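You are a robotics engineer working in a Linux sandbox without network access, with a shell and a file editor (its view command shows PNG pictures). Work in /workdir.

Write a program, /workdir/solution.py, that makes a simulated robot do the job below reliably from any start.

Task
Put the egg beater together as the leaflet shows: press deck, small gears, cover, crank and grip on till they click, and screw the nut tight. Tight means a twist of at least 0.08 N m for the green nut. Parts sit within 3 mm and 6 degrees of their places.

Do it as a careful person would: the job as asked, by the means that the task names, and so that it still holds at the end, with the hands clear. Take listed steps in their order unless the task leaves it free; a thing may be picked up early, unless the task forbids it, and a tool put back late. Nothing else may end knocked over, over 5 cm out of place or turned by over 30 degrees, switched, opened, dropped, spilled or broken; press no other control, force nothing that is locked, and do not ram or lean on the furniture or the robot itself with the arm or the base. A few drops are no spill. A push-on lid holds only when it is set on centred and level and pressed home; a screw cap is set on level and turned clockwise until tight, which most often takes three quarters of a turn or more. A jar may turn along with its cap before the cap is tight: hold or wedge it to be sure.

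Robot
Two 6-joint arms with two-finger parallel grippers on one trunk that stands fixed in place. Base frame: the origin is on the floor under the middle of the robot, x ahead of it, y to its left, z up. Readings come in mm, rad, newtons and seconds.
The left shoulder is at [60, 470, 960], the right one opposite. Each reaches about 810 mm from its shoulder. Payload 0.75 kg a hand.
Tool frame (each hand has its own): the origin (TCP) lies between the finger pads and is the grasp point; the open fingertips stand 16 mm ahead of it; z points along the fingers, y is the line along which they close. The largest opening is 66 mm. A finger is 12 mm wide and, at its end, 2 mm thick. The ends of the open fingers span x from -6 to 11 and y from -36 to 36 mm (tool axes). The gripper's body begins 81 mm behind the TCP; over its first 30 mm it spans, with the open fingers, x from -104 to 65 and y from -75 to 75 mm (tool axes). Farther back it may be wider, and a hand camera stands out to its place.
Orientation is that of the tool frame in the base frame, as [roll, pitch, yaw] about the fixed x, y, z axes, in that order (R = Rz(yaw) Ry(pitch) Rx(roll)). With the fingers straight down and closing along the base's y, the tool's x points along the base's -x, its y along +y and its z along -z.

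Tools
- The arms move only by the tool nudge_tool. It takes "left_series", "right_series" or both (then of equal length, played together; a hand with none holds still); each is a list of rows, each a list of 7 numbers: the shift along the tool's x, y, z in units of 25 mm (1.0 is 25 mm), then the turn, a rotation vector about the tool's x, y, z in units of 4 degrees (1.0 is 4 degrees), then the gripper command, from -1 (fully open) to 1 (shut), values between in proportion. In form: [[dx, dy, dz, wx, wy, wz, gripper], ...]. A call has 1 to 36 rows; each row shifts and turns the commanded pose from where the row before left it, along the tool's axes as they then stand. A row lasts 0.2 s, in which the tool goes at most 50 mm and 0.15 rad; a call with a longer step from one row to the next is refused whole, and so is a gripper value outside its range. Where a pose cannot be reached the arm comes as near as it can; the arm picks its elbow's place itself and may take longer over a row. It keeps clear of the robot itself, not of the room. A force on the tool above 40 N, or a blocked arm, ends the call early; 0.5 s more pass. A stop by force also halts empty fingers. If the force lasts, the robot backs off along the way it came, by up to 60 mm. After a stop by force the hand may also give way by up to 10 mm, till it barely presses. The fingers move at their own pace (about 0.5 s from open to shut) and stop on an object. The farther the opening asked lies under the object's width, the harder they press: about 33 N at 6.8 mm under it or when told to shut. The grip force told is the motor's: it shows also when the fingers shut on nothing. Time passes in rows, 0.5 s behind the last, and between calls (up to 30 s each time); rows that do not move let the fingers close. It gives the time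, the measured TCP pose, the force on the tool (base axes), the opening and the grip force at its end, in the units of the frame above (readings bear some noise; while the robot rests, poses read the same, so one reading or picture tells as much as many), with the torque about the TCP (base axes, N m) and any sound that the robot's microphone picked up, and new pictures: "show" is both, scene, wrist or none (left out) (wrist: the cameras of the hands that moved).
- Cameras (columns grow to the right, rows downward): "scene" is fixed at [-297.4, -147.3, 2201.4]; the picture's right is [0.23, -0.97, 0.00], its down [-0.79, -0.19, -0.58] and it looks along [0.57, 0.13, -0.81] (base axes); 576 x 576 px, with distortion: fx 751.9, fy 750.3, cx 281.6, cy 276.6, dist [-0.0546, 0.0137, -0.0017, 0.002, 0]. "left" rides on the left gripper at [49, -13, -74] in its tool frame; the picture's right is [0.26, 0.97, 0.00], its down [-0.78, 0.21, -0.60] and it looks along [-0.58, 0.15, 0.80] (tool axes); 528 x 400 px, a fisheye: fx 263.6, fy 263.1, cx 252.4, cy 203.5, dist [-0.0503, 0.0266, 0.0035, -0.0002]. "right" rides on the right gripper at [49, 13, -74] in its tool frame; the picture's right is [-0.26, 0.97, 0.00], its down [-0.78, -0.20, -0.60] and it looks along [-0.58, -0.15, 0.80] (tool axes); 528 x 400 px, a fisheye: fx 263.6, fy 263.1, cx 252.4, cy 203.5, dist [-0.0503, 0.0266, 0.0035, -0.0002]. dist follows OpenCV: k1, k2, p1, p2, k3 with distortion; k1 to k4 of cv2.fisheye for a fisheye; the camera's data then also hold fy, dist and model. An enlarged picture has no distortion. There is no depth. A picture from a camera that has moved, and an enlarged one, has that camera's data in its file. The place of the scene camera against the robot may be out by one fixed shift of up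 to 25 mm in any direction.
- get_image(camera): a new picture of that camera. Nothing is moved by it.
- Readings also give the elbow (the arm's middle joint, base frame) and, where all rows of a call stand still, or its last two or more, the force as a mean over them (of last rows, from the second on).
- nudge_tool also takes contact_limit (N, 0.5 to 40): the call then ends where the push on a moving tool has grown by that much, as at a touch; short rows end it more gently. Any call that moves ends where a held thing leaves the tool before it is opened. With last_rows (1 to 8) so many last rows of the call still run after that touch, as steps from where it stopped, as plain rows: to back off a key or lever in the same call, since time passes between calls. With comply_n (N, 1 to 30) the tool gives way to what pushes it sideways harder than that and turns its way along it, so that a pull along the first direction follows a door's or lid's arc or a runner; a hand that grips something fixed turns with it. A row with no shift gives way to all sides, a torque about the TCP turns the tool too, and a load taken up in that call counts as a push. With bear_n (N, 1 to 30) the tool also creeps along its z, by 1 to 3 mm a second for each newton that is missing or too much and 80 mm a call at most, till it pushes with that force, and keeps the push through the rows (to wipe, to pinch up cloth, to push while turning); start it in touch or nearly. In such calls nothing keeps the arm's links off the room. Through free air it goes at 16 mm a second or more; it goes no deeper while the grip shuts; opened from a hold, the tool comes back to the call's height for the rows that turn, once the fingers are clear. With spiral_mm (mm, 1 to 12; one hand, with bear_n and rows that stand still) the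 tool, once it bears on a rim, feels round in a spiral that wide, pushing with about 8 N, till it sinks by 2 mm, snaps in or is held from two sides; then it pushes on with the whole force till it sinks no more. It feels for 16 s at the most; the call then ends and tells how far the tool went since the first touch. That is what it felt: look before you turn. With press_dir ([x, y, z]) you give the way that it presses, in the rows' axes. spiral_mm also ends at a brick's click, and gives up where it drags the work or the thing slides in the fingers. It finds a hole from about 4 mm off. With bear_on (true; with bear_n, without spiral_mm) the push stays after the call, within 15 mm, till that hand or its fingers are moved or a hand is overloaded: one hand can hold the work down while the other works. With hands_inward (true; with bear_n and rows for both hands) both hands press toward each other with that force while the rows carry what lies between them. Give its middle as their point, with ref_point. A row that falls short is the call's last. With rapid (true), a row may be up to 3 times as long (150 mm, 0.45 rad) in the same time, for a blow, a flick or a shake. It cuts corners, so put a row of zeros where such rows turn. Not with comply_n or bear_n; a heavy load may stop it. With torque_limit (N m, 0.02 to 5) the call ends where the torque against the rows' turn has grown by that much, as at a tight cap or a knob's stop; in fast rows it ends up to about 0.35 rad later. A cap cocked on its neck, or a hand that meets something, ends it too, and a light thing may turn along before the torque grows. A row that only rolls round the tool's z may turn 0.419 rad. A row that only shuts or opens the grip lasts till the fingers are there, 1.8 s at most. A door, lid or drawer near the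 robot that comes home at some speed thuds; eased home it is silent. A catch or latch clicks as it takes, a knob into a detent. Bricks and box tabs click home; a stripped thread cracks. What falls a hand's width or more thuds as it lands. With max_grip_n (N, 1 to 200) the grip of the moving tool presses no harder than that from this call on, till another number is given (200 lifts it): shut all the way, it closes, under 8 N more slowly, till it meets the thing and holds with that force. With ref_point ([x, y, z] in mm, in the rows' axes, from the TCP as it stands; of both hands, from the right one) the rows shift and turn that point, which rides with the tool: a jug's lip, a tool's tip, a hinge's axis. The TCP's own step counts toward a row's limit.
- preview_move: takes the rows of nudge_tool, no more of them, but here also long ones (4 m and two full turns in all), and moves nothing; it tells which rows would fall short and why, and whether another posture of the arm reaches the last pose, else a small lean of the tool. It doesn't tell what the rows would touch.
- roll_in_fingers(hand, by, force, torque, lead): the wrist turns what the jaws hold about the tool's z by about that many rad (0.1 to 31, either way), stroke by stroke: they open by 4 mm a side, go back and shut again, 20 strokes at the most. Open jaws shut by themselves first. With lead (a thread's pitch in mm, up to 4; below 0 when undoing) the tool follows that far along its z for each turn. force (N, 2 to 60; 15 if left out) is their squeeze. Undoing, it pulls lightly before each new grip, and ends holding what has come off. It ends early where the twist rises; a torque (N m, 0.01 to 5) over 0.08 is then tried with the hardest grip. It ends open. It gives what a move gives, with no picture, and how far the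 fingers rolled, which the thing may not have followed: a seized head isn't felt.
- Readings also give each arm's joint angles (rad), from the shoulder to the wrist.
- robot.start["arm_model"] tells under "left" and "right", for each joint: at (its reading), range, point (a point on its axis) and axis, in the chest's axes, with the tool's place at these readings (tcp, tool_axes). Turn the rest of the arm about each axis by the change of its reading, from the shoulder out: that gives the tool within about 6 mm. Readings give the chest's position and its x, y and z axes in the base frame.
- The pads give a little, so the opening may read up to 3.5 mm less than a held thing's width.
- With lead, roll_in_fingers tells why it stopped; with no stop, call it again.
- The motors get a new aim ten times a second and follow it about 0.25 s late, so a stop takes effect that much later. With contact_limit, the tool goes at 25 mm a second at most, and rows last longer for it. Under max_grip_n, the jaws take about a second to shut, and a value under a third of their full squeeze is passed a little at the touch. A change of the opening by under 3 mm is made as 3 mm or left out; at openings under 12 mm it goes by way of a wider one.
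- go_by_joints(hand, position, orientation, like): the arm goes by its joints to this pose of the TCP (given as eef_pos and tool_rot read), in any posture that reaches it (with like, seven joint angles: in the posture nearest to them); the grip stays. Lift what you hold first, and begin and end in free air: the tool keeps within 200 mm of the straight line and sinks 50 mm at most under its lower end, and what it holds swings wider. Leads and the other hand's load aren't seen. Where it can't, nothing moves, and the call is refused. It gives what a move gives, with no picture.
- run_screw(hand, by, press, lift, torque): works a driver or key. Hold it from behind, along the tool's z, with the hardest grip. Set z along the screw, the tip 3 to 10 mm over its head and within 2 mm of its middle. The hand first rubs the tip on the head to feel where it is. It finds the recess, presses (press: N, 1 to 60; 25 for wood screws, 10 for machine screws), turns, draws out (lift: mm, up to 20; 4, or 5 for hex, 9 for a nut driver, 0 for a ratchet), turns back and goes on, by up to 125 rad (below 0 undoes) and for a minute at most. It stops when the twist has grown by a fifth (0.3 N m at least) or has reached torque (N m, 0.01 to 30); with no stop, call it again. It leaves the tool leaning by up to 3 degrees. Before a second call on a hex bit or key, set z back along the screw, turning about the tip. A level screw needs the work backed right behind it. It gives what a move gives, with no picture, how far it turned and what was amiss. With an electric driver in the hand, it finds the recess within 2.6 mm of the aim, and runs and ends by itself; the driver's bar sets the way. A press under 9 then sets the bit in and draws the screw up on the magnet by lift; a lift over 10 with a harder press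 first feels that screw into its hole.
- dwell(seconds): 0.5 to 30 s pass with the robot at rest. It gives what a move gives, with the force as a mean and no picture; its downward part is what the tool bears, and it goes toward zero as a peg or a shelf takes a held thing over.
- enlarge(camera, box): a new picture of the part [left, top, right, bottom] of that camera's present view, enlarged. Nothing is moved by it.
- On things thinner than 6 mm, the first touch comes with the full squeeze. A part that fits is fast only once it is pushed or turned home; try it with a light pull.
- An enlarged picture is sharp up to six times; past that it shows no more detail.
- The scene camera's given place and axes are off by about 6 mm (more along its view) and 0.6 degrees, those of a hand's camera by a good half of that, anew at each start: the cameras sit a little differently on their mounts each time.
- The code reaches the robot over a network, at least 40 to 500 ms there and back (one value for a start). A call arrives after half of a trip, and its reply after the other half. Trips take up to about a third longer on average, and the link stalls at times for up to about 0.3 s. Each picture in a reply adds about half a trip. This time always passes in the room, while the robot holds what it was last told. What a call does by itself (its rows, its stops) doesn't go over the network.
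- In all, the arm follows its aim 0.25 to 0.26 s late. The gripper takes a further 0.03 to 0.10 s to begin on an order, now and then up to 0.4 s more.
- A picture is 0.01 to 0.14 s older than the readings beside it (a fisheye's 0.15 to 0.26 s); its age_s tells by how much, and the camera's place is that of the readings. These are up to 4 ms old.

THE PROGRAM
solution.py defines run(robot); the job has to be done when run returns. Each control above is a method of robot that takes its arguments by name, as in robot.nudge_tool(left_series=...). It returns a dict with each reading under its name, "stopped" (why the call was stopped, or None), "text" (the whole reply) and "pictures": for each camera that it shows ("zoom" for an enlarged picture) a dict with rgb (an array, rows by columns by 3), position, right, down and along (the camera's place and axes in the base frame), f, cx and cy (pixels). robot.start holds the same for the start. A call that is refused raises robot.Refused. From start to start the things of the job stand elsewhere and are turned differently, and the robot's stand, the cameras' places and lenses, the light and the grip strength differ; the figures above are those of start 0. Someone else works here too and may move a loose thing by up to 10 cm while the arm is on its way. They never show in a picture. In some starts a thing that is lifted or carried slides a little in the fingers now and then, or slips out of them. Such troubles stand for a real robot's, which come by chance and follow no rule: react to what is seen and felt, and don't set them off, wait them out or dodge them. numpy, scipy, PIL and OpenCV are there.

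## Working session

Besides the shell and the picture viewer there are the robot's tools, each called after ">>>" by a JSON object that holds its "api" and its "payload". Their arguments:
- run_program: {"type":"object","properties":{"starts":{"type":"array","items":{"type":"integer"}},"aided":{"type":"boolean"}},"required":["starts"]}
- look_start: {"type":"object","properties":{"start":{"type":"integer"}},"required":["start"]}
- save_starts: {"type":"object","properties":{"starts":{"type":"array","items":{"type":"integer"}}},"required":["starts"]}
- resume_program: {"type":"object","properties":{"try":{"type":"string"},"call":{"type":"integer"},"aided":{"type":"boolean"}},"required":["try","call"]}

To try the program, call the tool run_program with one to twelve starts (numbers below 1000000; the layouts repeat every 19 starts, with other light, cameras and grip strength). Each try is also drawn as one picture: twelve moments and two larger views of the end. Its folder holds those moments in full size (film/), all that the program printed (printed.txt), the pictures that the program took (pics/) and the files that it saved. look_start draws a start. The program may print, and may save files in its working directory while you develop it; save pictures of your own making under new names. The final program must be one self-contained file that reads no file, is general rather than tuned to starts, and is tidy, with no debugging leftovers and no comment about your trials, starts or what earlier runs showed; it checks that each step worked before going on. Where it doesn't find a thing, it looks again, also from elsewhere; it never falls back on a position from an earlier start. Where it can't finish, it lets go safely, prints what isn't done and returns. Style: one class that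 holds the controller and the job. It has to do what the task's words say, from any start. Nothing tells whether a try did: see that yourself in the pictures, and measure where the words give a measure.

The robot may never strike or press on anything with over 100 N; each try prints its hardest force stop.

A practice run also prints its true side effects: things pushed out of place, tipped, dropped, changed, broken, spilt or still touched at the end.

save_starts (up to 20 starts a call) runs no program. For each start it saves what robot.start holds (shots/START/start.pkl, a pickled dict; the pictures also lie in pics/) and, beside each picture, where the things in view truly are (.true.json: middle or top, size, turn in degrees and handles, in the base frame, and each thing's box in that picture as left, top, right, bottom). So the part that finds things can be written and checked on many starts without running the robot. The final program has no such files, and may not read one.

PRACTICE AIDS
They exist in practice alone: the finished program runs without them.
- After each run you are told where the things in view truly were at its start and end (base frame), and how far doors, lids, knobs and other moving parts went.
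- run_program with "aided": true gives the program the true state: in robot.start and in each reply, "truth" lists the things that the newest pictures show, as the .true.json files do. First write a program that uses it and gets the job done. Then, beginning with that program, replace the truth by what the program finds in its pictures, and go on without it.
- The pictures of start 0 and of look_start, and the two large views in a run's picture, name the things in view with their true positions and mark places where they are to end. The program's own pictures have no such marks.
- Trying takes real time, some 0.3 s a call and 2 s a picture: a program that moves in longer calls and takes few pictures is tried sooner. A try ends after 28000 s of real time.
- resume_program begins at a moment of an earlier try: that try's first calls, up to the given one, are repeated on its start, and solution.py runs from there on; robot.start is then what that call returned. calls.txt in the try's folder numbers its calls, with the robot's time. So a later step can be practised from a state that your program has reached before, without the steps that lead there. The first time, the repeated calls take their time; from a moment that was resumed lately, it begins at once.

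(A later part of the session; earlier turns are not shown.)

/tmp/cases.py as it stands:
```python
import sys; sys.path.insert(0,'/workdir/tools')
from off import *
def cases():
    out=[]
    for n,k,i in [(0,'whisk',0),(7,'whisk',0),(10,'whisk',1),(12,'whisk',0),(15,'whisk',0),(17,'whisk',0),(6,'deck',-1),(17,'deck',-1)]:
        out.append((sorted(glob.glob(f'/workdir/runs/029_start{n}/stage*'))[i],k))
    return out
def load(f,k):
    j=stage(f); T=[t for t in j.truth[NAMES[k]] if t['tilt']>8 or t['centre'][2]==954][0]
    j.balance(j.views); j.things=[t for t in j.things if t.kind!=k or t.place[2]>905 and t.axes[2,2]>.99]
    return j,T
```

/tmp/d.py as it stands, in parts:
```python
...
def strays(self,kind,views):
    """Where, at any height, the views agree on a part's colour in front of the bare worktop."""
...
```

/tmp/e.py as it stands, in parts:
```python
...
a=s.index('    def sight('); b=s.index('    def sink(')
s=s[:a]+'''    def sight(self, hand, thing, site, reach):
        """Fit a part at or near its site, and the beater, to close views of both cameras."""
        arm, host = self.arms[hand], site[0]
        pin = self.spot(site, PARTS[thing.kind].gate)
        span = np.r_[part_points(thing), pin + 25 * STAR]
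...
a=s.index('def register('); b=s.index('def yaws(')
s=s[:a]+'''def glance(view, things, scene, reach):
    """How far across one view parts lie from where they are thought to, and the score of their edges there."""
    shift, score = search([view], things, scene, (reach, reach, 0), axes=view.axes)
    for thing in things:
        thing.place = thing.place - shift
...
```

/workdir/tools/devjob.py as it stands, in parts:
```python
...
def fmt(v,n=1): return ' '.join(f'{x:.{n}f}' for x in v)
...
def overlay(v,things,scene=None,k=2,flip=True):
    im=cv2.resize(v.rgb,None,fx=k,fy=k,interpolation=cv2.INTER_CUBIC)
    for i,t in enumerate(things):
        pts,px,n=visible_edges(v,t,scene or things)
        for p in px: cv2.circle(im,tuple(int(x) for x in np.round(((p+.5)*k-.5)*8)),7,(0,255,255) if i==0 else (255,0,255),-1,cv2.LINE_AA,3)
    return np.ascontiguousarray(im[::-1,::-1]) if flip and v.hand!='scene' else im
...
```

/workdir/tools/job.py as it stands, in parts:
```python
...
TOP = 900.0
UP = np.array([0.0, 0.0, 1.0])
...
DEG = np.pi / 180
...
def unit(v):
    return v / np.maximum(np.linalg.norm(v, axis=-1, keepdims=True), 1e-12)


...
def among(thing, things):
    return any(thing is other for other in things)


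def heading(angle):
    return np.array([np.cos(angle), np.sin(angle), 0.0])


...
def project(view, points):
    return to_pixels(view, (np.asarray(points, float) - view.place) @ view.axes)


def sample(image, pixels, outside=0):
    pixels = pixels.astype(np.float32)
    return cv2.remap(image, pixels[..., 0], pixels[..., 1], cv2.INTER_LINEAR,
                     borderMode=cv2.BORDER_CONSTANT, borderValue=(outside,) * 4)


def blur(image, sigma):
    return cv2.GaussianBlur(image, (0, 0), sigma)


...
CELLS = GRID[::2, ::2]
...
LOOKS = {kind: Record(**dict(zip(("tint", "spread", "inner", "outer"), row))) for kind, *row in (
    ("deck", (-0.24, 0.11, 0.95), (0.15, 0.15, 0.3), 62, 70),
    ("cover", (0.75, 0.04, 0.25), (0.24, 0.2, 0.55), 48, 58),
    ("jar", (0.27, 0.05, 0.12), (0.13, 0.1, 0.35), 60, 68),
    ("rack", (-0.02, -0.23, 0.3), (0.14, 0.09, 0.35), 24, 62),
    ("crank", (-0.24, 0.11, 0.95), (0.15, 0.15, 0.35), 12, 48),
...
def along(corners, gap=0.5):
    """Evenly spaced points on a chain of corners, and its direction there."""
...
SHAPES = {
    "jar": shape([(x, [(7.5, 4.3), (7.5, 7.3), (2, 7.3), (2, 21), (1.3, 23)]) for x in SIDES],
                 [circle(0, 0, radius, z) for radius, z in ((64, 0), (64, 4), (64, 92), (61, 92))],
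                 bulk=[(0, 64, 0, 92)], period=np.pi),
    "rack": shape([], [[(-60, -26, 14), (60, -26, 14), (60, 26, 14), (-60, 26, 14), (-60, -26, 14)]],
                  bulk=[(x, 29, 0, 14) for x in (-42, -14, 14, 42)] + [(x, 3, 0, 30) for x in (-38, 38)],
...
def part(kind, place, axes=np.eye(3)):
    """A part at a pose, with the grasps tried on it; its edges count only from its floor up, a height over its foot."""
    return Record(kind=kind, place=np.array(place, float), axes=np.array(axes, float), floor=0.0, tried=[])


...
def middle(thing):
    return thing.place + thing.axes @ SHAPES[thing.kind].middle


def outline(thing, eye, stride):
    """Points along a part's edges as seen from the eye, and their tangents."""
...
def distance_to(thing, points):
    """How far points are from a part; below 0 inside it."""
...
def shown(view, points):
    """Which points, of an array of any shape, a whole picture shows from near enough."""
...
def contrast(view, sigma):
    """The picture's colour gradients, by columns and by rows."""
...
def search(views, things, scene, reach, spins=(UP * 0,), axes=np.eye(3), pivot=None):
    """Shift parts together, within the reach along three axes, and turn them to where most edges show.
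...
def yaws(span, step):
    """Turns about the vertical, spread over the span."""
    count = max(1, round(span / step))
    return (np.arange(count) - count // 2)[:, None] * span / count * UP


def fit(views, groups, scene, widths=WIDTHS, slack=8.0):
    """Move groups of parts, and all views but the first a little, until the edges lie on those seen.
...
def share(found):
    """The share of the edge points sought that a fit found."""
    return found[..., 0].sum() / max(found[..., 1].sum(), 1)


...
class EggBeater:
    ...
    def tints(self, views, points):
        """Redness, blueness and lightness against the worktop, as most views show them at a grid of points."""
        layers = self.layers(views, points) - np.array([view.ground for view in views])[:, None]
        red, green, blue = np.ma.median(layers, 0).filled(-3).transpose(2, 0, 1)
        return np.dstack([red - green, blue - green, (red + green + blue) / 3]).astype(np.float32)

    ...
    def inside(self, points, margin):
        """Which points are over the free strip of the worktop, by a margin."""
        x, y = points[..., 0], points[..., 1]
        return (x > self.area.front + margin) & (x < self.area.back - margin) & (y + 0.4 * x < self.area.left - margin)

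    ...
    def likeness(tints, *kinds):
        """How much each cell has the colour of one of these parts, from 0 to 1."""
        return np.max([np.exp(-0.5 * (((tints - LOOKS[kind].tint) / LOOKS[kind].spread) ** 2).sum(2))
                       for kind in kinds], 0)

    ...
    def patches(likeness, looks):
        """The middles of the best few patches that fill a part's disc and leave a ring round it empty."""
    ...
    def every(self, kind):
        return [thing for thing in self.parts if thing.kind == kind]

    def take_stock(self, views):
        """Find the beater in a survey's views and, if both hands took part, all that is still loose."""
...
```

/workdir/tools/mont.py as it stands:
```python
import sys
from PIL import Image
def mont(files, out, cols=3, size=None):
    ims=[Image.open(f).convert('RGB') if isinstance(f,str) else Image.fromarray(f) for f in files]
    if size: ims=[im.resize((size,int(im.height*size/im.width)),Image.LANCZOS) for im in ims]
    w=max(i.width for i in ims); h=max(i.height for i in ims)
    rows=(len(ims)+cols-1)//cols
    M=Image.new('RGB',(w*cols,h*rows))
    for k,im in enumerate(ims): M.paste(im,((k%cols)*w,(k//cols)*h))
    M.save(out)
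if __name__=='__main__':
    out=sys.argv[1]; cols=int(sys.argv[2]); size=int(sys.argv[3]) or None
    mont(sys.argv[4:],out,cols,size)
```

```bash
cd /workdir; sed -n 415,432p runs/030_start62/calls.txt | tr '\n' ';'; ls runs/030_start62/pics/*.png | sed 's/.*\///' | awk '{n=substr($1,1,3)+0; if(n>=440&&n<=560) printf "%s ",$1}'; python3 tools/mont.py v/a.jpg 3 420 runs/030_start62/pics/{458_zoom,535_zoom,318_right}.png $(ls runs/030_start62/pics/*right.png | awk -F/ '{n=substr($4,1,3)+0; if(n>=500&&n<=530) print}' | sed -n '1p;3p;4p')
```

```text
415 585.5 s go_by_joints;416 587.9 s nudge_tool;417 587.9 s enlarge;418 589.2 s nudge_tool;419 590.0 s nudge_tool;420 590.8 s nudge_tool;421 591.5 s nudge_tool;422 592.7 s nudge_tool;423 594.1 s nudge_tool;424 596.7 s nudge_tool;425 601.0 s nudge_tool;426 603.2 s nudge_tool;427 604.0 s go_by_joints;428 605.4 s nudge_tool;429 605.5 s get_image;430 607.1 s nudge_tool;431 607.9 s go_by_joints;432 609.3 s nudge_tool;450_zoom.png 451_zoom.png 458_zoom.png 470_left.png 474_left.png 479_left.png 483_left.png 487_left.png 491_left.png 495_left.png 499_left.png 504_right.png 509_right.png 513_right.png 517_right.png 521_right.png 525_right.png 529_right.png 535_zoom.png 548_zoom.png 549_zoom.png 552_zoom.png 553_zoom.png 
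```

View /workdir/v/a.jpg

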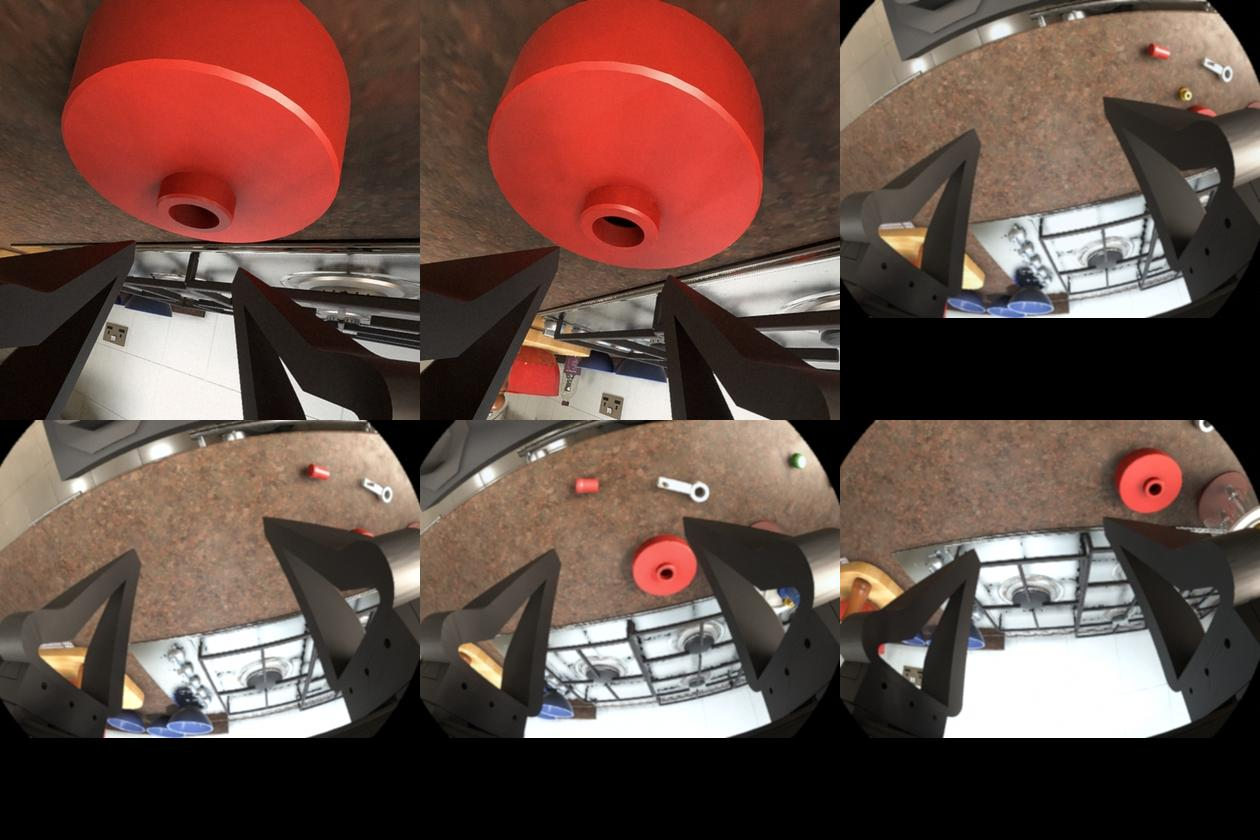

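```bash
cd /workdir; cat tools/off.py; cat > /tmp/h.py <<'E'
from cases import *
from d import strays
def model_points(kind,n=120):
    m=SHAPES[kind]; P=np.concatenate([m.points]+[w[0] for w in m.wires]+[along([[x,0,lo],[x,0,hi]],0.1)[0] for x,r,lo,hi in m.blocks])
    return P[::len(P)//n]
def guesses(self,kind,V,H,n=1500):
    rng=np.random.default_rng(0); P=model_points(kind); c=P.mean(0); P=P-c
    cells=np.argwhere(V>0.7*V.max()); cells=cells[rng.integers(len(cells),size=n)]
    origin=CELLS[0,0]+H[0]*UP; pitch=np.array([2,2,6.])
    spots=origin+cells[:,[1,2,0]]*pitch; R=Rotation.random(n,random_state=1)
    best=np.full(n,-np.inf)
    for spread in np.geomspace(25,2,80):
        s2=spots+rng.normal(size=(n,3))*spread/2; R2=Rotation.from_rotvec(rng.normal(size=(n,3))*spread/40)*R
        X=s2[:,None]+P@R2.as_matrix().transpose(0,2,1); I=np.round((X-origin)/pitch).astype(int); I=np.clip(I,0,np.array(V.shape)[[1,2,0]]-1)
        sc=np.where(X[...,2]>TOP-2,V[I[...,2],I[...,0],I[...,1]],-1).mean(1)
        b=sc>best; best[b]=sc[b]; spots[b]=s2[b]; R[b]=R2[b]
    out=[]
    for i in np.argsort(-best):
        A=R[i].as_matrix(); g=part(kind,spots[i]-A@c,A); g.sc=best[i]
        if all(np.linalg.norm(middle(g)-middle(o))+50*np.linalg.norm(g.axes[:,2]-o.axes[:,2])>25 for o in out): out.append(g)
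        if len(out)==8: break
    return out
def refine(self,g,views):
    spot=middle(g); near=sorted((v for v in views if shown(v,spot[None])[0]),key=lambda v:np.linalg.norm(v.place-spot))[:7]
    scene=[g]+self.things
    for reach in (4,2.5):
        search(near,[g],scene,(3.9,)*3 if reach==4 else (2,2,2))
        fit(near,[([g],middle(g),[3,3,3,.1,.1,.1])],scene,np.geomspace(reach,1.2,5),1.5)
        search(near,[g],scene,(.4,.4,.4),yaws(SHAPES[g.kind].period,0.1)[:,2:]*g.axes[:,2])
    return share(fit(near,[([g],middle(g),[3,3,3,.1,.1,.1])],scene,np.geomspace(2,0.8,5),1.5))
if __name__=='__main__':
  for f,k in cases():
    j,T=load(f,k); t0=time.time(); V,H=strays(j,k,j.views); t1=time.time(); G=guesses(j,k,V,H); t2=time.time()
    print(f[-24:],k,T['centre'],T['tilt'],T['yaw'],T['foot_top_z'],'t %.1f %.1f'%(t1-t0,t2-t1))
    for g in G:
        m0,a0=middle(g),np.arccos(g.axes[2,2])/DEG; t0=time.time(); s=refine(j,g,j.views)
        print('   %.2f'%g.sc,fmt(m0,0),'%.0f'%a0,'->',fmt(middle(g),0),'%.0f'%(np.arccos(g.axes[2,2])/DEG),'share %.2f'%s,'%.1fs'%(time.time()-t0))
E
cd /tmp; OMP_NUM_THREADS=1 timeout 550 python3 h.py
```

```text
import sys; sys.path.insert(0,'/workdir/tools')
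from devjob import *
def restore(run,n,shot=None,survey=None):
    """offline controller from a survey pkl (and the state of a later shot)"""
    d=f'/workdir/runs/{run}_start{n}/'
    st=pickle.load(open(f'/workdir/shots/{n%19}/start.pkl','rb'))
    j=EggBeater(Record(start=st))
    k=pickle.load(open(survey and d+survey or sorted(glob.glob(d+'survey*.pkl'))[0],'rb')); j.arms=k['arms']; j.take_stock(k['views']); j.views=k['views']; j.truth=k['truth']
    if shot:
        s=pickle.load(open(glob.glob(d+shot+'*.pkl')[0],'rb')); j.arms=s['arms']; j.things=s['things']; j.built=s['built']; j.parts=list(j.things); j.views=s['views']
        for h,_,o in s['views'][0].arms: j.reading[h+'_grip_width']=o
    return j

def stage(path):
    """offline controller as it stood at a stage survey"""
    n=int(path.split('_start')[1].split('/')[0]); st=pickle.load(open(f'/workdir/shots/{n%19}/start.pkl','rb'))
    j=EggBeater(Record(start=st)); vars(j).update(pickle.load(open(path,'rb'))); return j
029_start0/stage0128.pkl whisk [498.0, 135.0, 922.0] 88 -57.0 [888.0, 956.0] t 6.8 1.7
   0.64 470 131 938 52 -> 468 134 942 57 share 0.43 1.7s
   0.63 472 144 948 37 -> 473 147 952 39 share 0.45 1.8s
   0.63 491 132 928 120 -> 491 139 930 117 share 0.47 2.2s
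   0.63 453 134 950 47 -> 456 134 945 45 share 0.30 1.5s
   0.62 487 147 944 47 -> 494 151 949 47 share 0.38 1.1s
   0.61 467 132 939 138 -> 466 132 945 139 share 0.26 1.5s
   0.60 440 139 960 39 -> 440 139 962 40 share 0.32 1.4s
   0.59 452 141 962 39 -> 459 141 956 40 share 0.46 1.6s
029_start7/stage0132.pkl whisk [322.0, 114.0, 919.0] 95 -11.0 [882.0, 956.0] t 6.2 1.4
   0.76 326 112 920 97 -> 325 112 921 93 share 0.76 2.7s
   0.72 323 106 927 115 -> 324 111 925 110 share 0.61 2.9s
   0.71 321 123 937 105 -> 323 118 933 98 share 0.65 2.9s
   0.71 319 105 938 129 -> 321 107 933 124 share 0.55 3.1s
   0.71 320 124 940 52 -> 322 128 939 55 share 0.53 2.2s
   0.70 323 113 929 67 -> 325 113 926 63 share 0.44 2.1s
   0.70 327 119 922 89 -> 326 128 921 91 share 0.52 2.6s
   0.70 323 114 929 75 -> 325 113 923 86 share 0.71 2.6s
29_start10/stage0235.pkl whisk [441.0, 64.0, 951.0] 40 159.0 [892.0, 1011.0] t 6.2 1.3
   0.65 431 51 960 53 -> 429 54 961 51 share 0.36 2.2s
   0.65 436 62 954 38 -> 435 65 951 40 share 0.56 2.6s
   0.64 429 54 963 126 -> 425 57 962 126 share 0.40 3.0s
   0.64 418 68 975 49 -> 415 63 974 50 share 0.35 2.5s
   0.63 433 35 968 39 -> 428 36 969 36 share 0.34 2.8s
   0.63 438 33 955 147 -> 434 34 958 153 share 0.33 2.8s
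   0.63 437 48 953 138 -> 438 53 951 136 share 0.41 2.7s
   0.63 431 81 953 35 -> 429 82 955 33 share 0.43 2.6s
29_start12/stage0128.pkl whisk [343.0, 200.0, 922.0] 89 -116.0 [898.0, 946.0] t 6.1 1.8
   0.70 325 210 946 37 -> 322 209 944 49 share 0.48 2.3s
   0.69 316 213 951 22 -> 311 214 951 21 share 0.34 2.6s
   0.67 327 210 953 5 -> 321 215 952 4 share 0.37 2.3s
   0.66 329 208 942 143 -> 331 205 940 136 share 0.45 2.6s
   0.66 320 208 951 162 -> 314 210 951 169 share 0.33 2.8s
   0.65 327 210 935 55 -> 323 210 928 65 share 0.54 2.1s
   0.64 339 206 950 23 -> 338 209 947 26 share 0.23 2.1s
   0.64 319 211 974 2 -> 320 212 978 1 share 0.37 2.1s
29_start15/stage0130.pkl whisk [478.0, 162.0, 954.0] 0 -111.0 [900.0, 1008.0] t 6.7 1.7
   0.71 473 165 956 29 -> 481 165 945 24 share 0.50 2.0s
   0.70 486 158 959 42 -> 488 158 965 43 share 0.50 1.2s
   0.70 482 162 945 139 -> 476 166 943 139 share 0.39 1.6s
   0.69 463 168 970 39 -> 461 166 968 38 share 0.43 1.9s
   0.69 484 163 943 53 -> 485 159 940 53 share 0.44 1.6s
   0.69 468 165 957 149 -> 467 164 953 152 share 0.42 2.2s
   0.68 478 164 959 127 -> 476 167 951 130 share 0.39 1.8s
   0.68 495 158 941 126 -> 494 159 939 126 share 0.38 1.9s
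29_start17/stage0129.pkl whisk [481.0, 327.0, 919.0] 95 98.0 [893.0, 946.0] t 5.2 1.2
   0.63 481 325 917 101 -> 482 324 922 93 share 0.70 1.8s
   0.63 470 319 927 121 -> 472 321 926 114 share 0.50 1.7s
   0.63 455 317 939 48 -> 452 317 937 50 share 0.40 1.6s
   0.61 463 322 927 65 -> 458 320 926 67 share 0.50 1.6s
   0.61 442 319 948 38 -> 444 316 945 38 share 0.25 1.4s
   0.61 437 314 951 25 -> 436 311 948 25 share 0.35 1.4s
   0.61 458 319 937 128 -> 461 317 941 122 share 0.40 2.2s
   0.60 450 312 946 39 -> 454 310 944 37 share 0.30 1.9s
029_start6/stage0425.pkl deck [460.0, 190.0, 928.0] 138 -119.0 [839.0, 1016.0] t 6.1 1.2
   0.31 452 190 935 132 -> 453 186 927 133 share 0.60 3.7s
   0.29 433 188 956 131 -> 433 189 953 130 share 0.48 3.3s
   0.28 483 202 970 47 -> 492 192 973 45 share 0.54 3.7s
   0.27 480 174 969 46 -> 489 171 975 41 share 0.49 3.6s
   0.27 421 195 974 125 -> 422 193 969 126 share 0.38 4.5s
   0.27 445 169 944 130 -> 446 172 941 132 share 0.48 3.7s
   0.25 417 166 981 127 -> 412 170 979 128 share 0.40 3.1s
   0.24 463 212 988 47 -> 472 206 992 45 share 0.52 4.0s
29_start17/stage0452.pkl deck [535.0, 152.0, 970.0] 57 -105.0 [892.0, 1048.0] t 5.1 1.5
   0.33 422 133 1030 102 -> 422 130 1027 100 share 0.32 3.6s
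   0.33 476 111 966 126 -> 482 109 961 127 share 0.22 3.9s
   0.32 449 121 995 116 -> 451 123 994 117 share 0.27 3.9s
   0.32 501 103 945 132 -> 503 106 948 134 share 0.23 3.2s
   0.32 437 127 1015 105 -> 430 128 1014 102 share 0.35 4.1s
   0.32 532 129 969 50 -> 532 128 961 51 share 0.28 4.8s
   0.32 460 114 984 120 -> 456 111 987 121 share 0.25 4.0s
   0.32 514 128 983 47 -> 517 130 986 45 share 0.17 4.1s
```

```bash
cd /tmp; cat > /tmp/i.py <<'E'
from h import *
ims=[]
for f,k in cases()[:6]:
    j,T=load(f,k); j.take_stock(j.views)
    W=[w for w in j.every('whisk') if among(w,j.things) and not among(w,j.built) and (w.axes[2,2]<.99 or w.place[2]<905)]
    c=np.array(T['centre']); near=sorted((v for v in j.views if shown(v,c[None])[0]),key=lambda v:np.linalg.norm(v.place-c))[:2]
    for w in W:
        print(f[-24:],T['centre'],T['tilt'],fmt(middle(w)),end=' '); s=refine(j,w,j.views); print('->',fmt(middle(w)),np.arccos(w.axes[2,2])/DEG,s,'spot z',(w.place+82*w.axes[:,2])[2], 'deck dist',np.linalg.norm((w.place+82*w.axes[:,2]-j.every('deck')[0].place)[:2]))
    for v in near:
        im=overlay(v,W,j.things,k=2,flip=False); p=(project(v,c)*2).astype(int); im=np.pad(im,((150,150),(150,150),(0,0)))[p[1]:p[1]+300,p[0]:p[0]+300]; ims.append(im[::-1,::-1])
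mont(ims,'/workdir/v/a.jpg',4)
E
OMP_NUM_THREADS=1 timeout 550 python3 i.py
```

```text
029_start0/stage0128.pkl [498.0, 135.0, 922.0] 88 501.2 138.1 919.3 -> 501.2 139.1 920.6 87.01421372428017 0.6875 spot z 922.0217490519507 deck dist 55.52609255817092
029_start7/stage0132.pkl [322.0, 114.0, 919.0] 95 325.3 113.1 919.1 -> 324.9 113.0 919.6 92.50672934720163 0.7586580086580087 spot z 918.3714833693039 deck dist 198.05193974668356
29_start12/stage0128.pkl [343.0, 200.0, 922.0] 89 350.8 195.1 919.3 -> 350.4 195.2 921.9 88.15394743320601 0.759698275862069 spot z 922.7726219558641 deck dist 57.23814733332908
29_start17/stage0129.pkl [481.0, 327.0, 919.0] 95 483.3 324.0 919.3 -> 480.6 323.7 923.2 93.0966471406529 0.7108108108108108 spot z 921.6627464517836 deck dist 96.49672916794053
```

View /workdir/v/a.jpg

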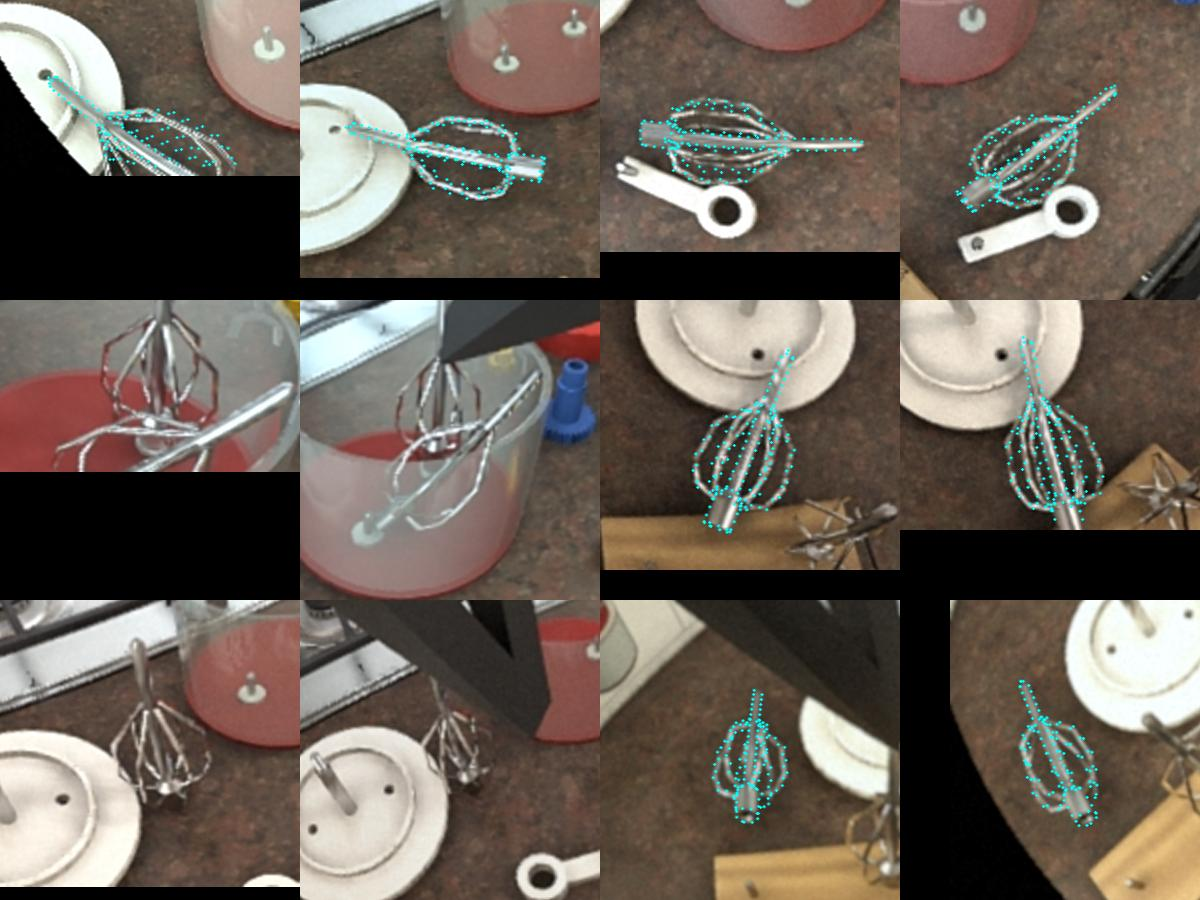

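```bash
cd /tmp; cat > /tmp/j.py <<'E'
from h import *
ims=[]
for f,k in cases()[:6]:
    j,T=load(f,k); c=np.array(T['centre']); print(f[-24:],c,T['tilt'])
    free=j.inside(CELLS,0)
    for o in j.things: free&=distance_to(o,CELLS.reshape(-1,3)+3*UP).reshape(free.shape)>8
    for h in (7,20,40,60):
        L=j.likeness(j.tints(j.views,CELLS+h*UP),'whisk')*free
        print('  ',h,[fmt((s-c)[:2],0) for s in j.patches(L,LOOKS['whisk'])])
        p=((c-CELLS[0,0])/2).astype(int); ims.append(cv2.resize(np.dstack([np.pad(L,60)[p[0]:p[0]+120,p[1]:p[1]+120]*255]*3).astype(np.uint8),None,fx=1.2,fy=1.2))
mont(ims,'/workdir/v/a.jpg',8)
E
OMP_NUM_THREADS=1 timeout 550 python3 j.py
```

```text
029_start0/stage0128.pkl [498. 135. 922.] 88
   7 ['118 -140', '122 -96', '-7 -8']
   20 ['122 -172', '-12 -8', '124 -84']
   40 ['121 96', '113 -210', '119 4']
   60 ['99 173', '98 -211', '-6 248']
029_start7/stage0132.pkl [322. 114. 919.] 95
   7 ['191 -82', '96 4', '-61 -40']
   20 ['192 -89', '91 3', '-64 -61']
   40 ['202 -598', '203 -311', '193 -84']
   60 ['193 -321', '153 279', '62 61']
29_start10/stage0235.pkl [441.  64. 951.] 40
   7 ['106 -38', '11 11', '-153 -16']
   20 ['105 -46', '10 8', '-153 1']
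   40 ['120 -607', '121 205', '120 -251']
   60 ['110 245', '107 -171', '108 -573']
29_start12/stage0128.pkl [343. 200. 922.] 89
   7 ['-3 1', '142 -704', '57 -802']
   20 ['-2 2', '151 -706', '143 -615']
   40 ['181 -337', '182 -63', '148 -721']
   60 ['172 -317', '173 37', '173 -84']
29_start15/stage0130.pkl [478. 162. 954.] 0
   7 ['-196 247', '45 -19']
   20 ['93 -708', '31 -15', '74 -631']
   40 ['97 107', '75 -121', '88 -382']
   60 ['85 158', '67 -118', '71 -7']
29_start17/stage0129.pkl [481. 327. 919.] 95
   7 ['117 -336', '-3 1']
   20 ['119 -344', '-9 -4', '141 -831']
   40 ['128 -881', '108 61', '133 -73']
   60 ['5 97', '97 34', '115 -856']
```

View /workdir/v/a.jpg

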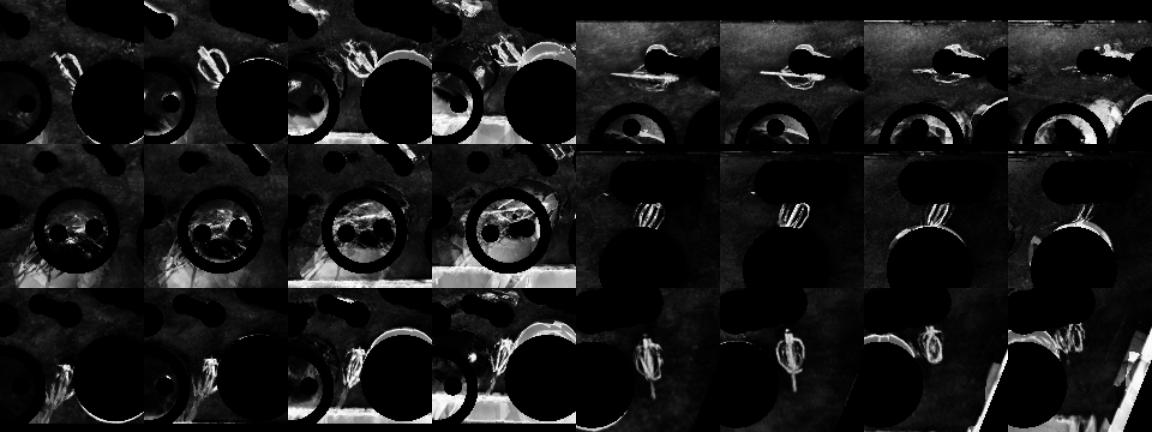

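```bash
cd /tmp; cat > /tmp/k.py <<'E'
from cases import *
from d import strays
from h import refine
def es(view,pixels,normals,sigma):
    by_x, by_y = (sample(image, pixels) for image in contrast(view, sigma))
    nx, ny = normals[..., :1], normals[..., 1:]
    across = ((by_x * nx + by_y * ny) ** 2).sum(2); al = ((by_y * nx - by_x * ny) ** 2).sum(2)
    s = np.sqrt(np.maximum(across - 3 * al, 0)); return s / (s + 0.35)
def tumble(views,kind,spot,V,H,n=400,iters=90):
    rng=np.random.default_rng(0); m=SHAPES[kind]
    P,Tn=(np.concatenate(x) for x in zip(*[outline(part(kind,-m.middle),400*heading(a),1) for a in (0,np.pi/2)]))
    few=rng.choice(len(P),90,replace=False); P,Tn=P[few],Tn[few]
    origin=CELLS[0,0]+H[0]*UP; pitch=np.array([2,2,6.])
    def score(spots,R,sigma):
        A=R.as_matrix().transpose(0,2,1); X=(spots[:,None]+P@A); D=Tn@A
        I=np.clip(np.round((X-origin)/pitch).astype(int),0,np.array(V.shape)[[1,2,0]]-1)
        sc=np.where(X[...,2]>TOP-2,V[I[...,2],I[...,0],I[...,1]],-1).mean(1)*LAM
        for v in views:
            px=project(v,X); t=unit(project(v,X+0.01*D)-px)
            sc=sc+es(v,px,t[...,::-1]*[1,-1],sigma).mean(1)/len(views)
        return sc
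    spots=np.tile(spot,(n,1)); R=Rotation.random(n,random_state=1)
    size=np.linalg.norm(P,axis=1).max()
    for sigma,spread in ((3,12),(3,6),(2,4),(2,2.5),(1,1.5)):
        best=score(spots,R,sigma)
        for _ in range(iters//5):
            s2=spots+rng.normal(size=(n,3))*spread/2; R2=Rotation.from_rotvec(rng.normal(size=(n,3))*spread/size)*R
            sc=score(s2,R2,sigma); b=sc>best; best[b]=sc[b]; spots[b]=s2[b]; R[b]=R2[b]
        o=np.argsort(-best)[:n*2//3]; n=len(o); spots,R,best=spots[o],R[o],best[o]
    out=[]
    for i in range(n):
        A=R[i].as_matrix(); g=part(kind,spots[i]-A@m.middle,A); g.sc=best[i]
        if all(np.linalg.norm(middle(g)-middle(o))+50*np.linalg.norm(g.axes[:,2]-o.axes[:,2])>15 for o in out): out.append(g)
        if len(out)==4: break
    return out
LAM=float(sys.argv[1]) if len(sys.argv)>1 else 0.3
def seeds(V,H,size):
    W=np.clip((V-0.35)/0.25,0,1); M=blur(W.sum(0),size/4); out=[]
    while len(out)<2:
        c=np.unravel_index(M.argmax(),M.shape); near=np.linalg.norm(CELLS-CELLS[c],axis=2)<size*1.3
        w=W[:,near]; out.append(np.r_[w.sum(0)@CELLS[near][:,:2]/w.sum(),TOP+w.sum(1)@H/w.sum()]); M[near]=0
    return out
if __name__=='__main__':
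  for f,k in cases():
    j,T=load(f,k); V,H=strays(j,k,j.views)
    print(f[-24:],k,T['centre'],T['tilt'])
    for spot in seeds(V,H,55)[:1+(k=='deck')]:
        near=sorted((v for v in j.views if shown(v,spot[None])[0]),key=lambda v:np.linalg.norm(v.place-spot))[:6]
        t0=time.time(); G=tumble(near,k,spot,V,H); print('  seed',fmt(spot,0),'%.1fs'%(time.time()-t0))
        for g in G:
            m0,a0=middle(g),np.arccos(g.axes[2,2])/DEG; s=refine(j,g,j.views)
            print('     %.3f'%g.sc,fmt(m0,0),'%.0f'%a0,'->',fmt(middle(g),0),'%.0f'%(np.arccos(g.axes[2,2])/DEG),'share %.2f'%s)
E
OMP_NUM_THREADS=1 timeout 570 python3 k.py 0.3
```

```text
029_start0/stage0128.pkl whisk [498.0, 135.0, 922.0] 88
  seed 470 134 949 2.5s
     0.578 496 140 927 83 -> 498 140 926 84 share 0.66
     0.565 458 137 948 50 -> 456 132 948 54 share 0.44
     0.561 473 133 939 62 -> 471 131 937 64 share 0.42
     0.552 486 135 932 119 -> 485 137 932 119 share 0.49
029_start7/stage0132.pkl whisk [322.0, 114.0, 919.0] 95
  seed 318 141 951 3.5s
     0.645 324 111 925 112 -> 324 111 924 105 share 0.64
     0.605 325 107 923 71 -> 325 110 918 86 share 0.71
     0.597 325 112 925 87 -> 325 112 920 92 share 0.76
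     0.593 324 122 934 108 -> 323 119 932 99 share 0.64
29_start10/stage0235.pkl whisk [441.0, 64.0, 951.0] 40
  seed 446 57 961 3.3s
     0.479 435 64 954 35 -> 434 65 952 40 share 0.56
     0.454 439 59 945 68 -> 438 61 945 68 share 0.52
     0.453 433 56 954 43 -> 434 64 951 42 share 0.57
     0.448 434 43 963 38 -> 434 46 958 42 share 0.40
29_start12/stage0128.pkl whisk [343.0, 200.0, 922.0] 89
  seed 326 207 944 3.5s
     0.640 351 193 922 92 -> 350 195 922 87 share 0.75
     0.589 348 195 926 75 -> 349 195 925 80 share 0.71
     0.571 322 209 924 83 -> 323 208 924 87 share 0.65
     0.565 345 200 914 121 -> 350 195 920 95 share 0.71
29_start15/stage0130.pkl whisk [478.0, 162.0, 954.0] 0
  seed 479 161 952 3.5s
     0.482 480 165 956 29 -> 481 168 959 31 share 0.44
     0.480 487 155 955 7 -> 485 153 955 6 share 0.59
     0.465 486 167 943 123 -> 488 170 941 122 share 0.40
     0.462 467 163 957 49 -> 470 167 959 47 share 0.45
29_start17/stage0129.pkl whisk [481.0, 327.0, 919.0] 95
  seed 451 318 944 3.8s
     0.548 484 325 920 96 -> 481 324 923 93 share 0.71
     0.532 487 321 922 109 -> 483 321 926 101 share 0.56
     0.522 450 317 925 76 -> 452 319 924 78 share 0.53
     0.519 454 319 919 106 -> 455 318 918 107 share 0.54
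029_start6/stage0425.pkl deck [460.0, 190.0, 928.0] 138
  seed 465 191 954 3.2s
     0.533 451 188 930 136 -> 454 186 933 138 share 0.66
     0.533 439 180 944 129 -> 448 186 936 129 share 0.50
     0.512 456 192 924 133 -> 457 194 931 138 share 0.60
     0.509 450 179 935 129 -> 454 186 930 129 share 0.54
  seed 480 162 939 3.7s
     0.519 473 161 918 142 -> 476 165 916 144 share 0.45
     0.514 457 184 925 133 -> 454 186 932 137 share 0.59
     0.507 467 176 924 143 -> 464 185 928 144 share 0.50
     0.501 446 192 935 135 -> 451 186 936 138 share 0.65
29_start17/stage0452.pkl deck [535.0, 152.0, 970.0] 57
  seed 503 144 952 3.7s
     0.513 536 152 970 56 -> 536 152 969 56 share 0.69
     0.466 525 153 978 51 -> 537 152 969 56 share 0.69
     0.450 521 108 949 126 -> 524 106 944 124 share 0.45
     0.438 541 142 964 95 -> 538 144 965 94 share 0.36
  seed 541 135 930 3.8s
     0.472 539 149 966 55 -> 534 150 969 55 share 0.65
     0.432 526 107 947 121 -> 527 108 941 122 share 0.48
     0.419 518 118 931 127 -> 521 109 934 123 share 0.39
     0.418 549 142 964 52 -> 538 150 966 54 share 0.59
```

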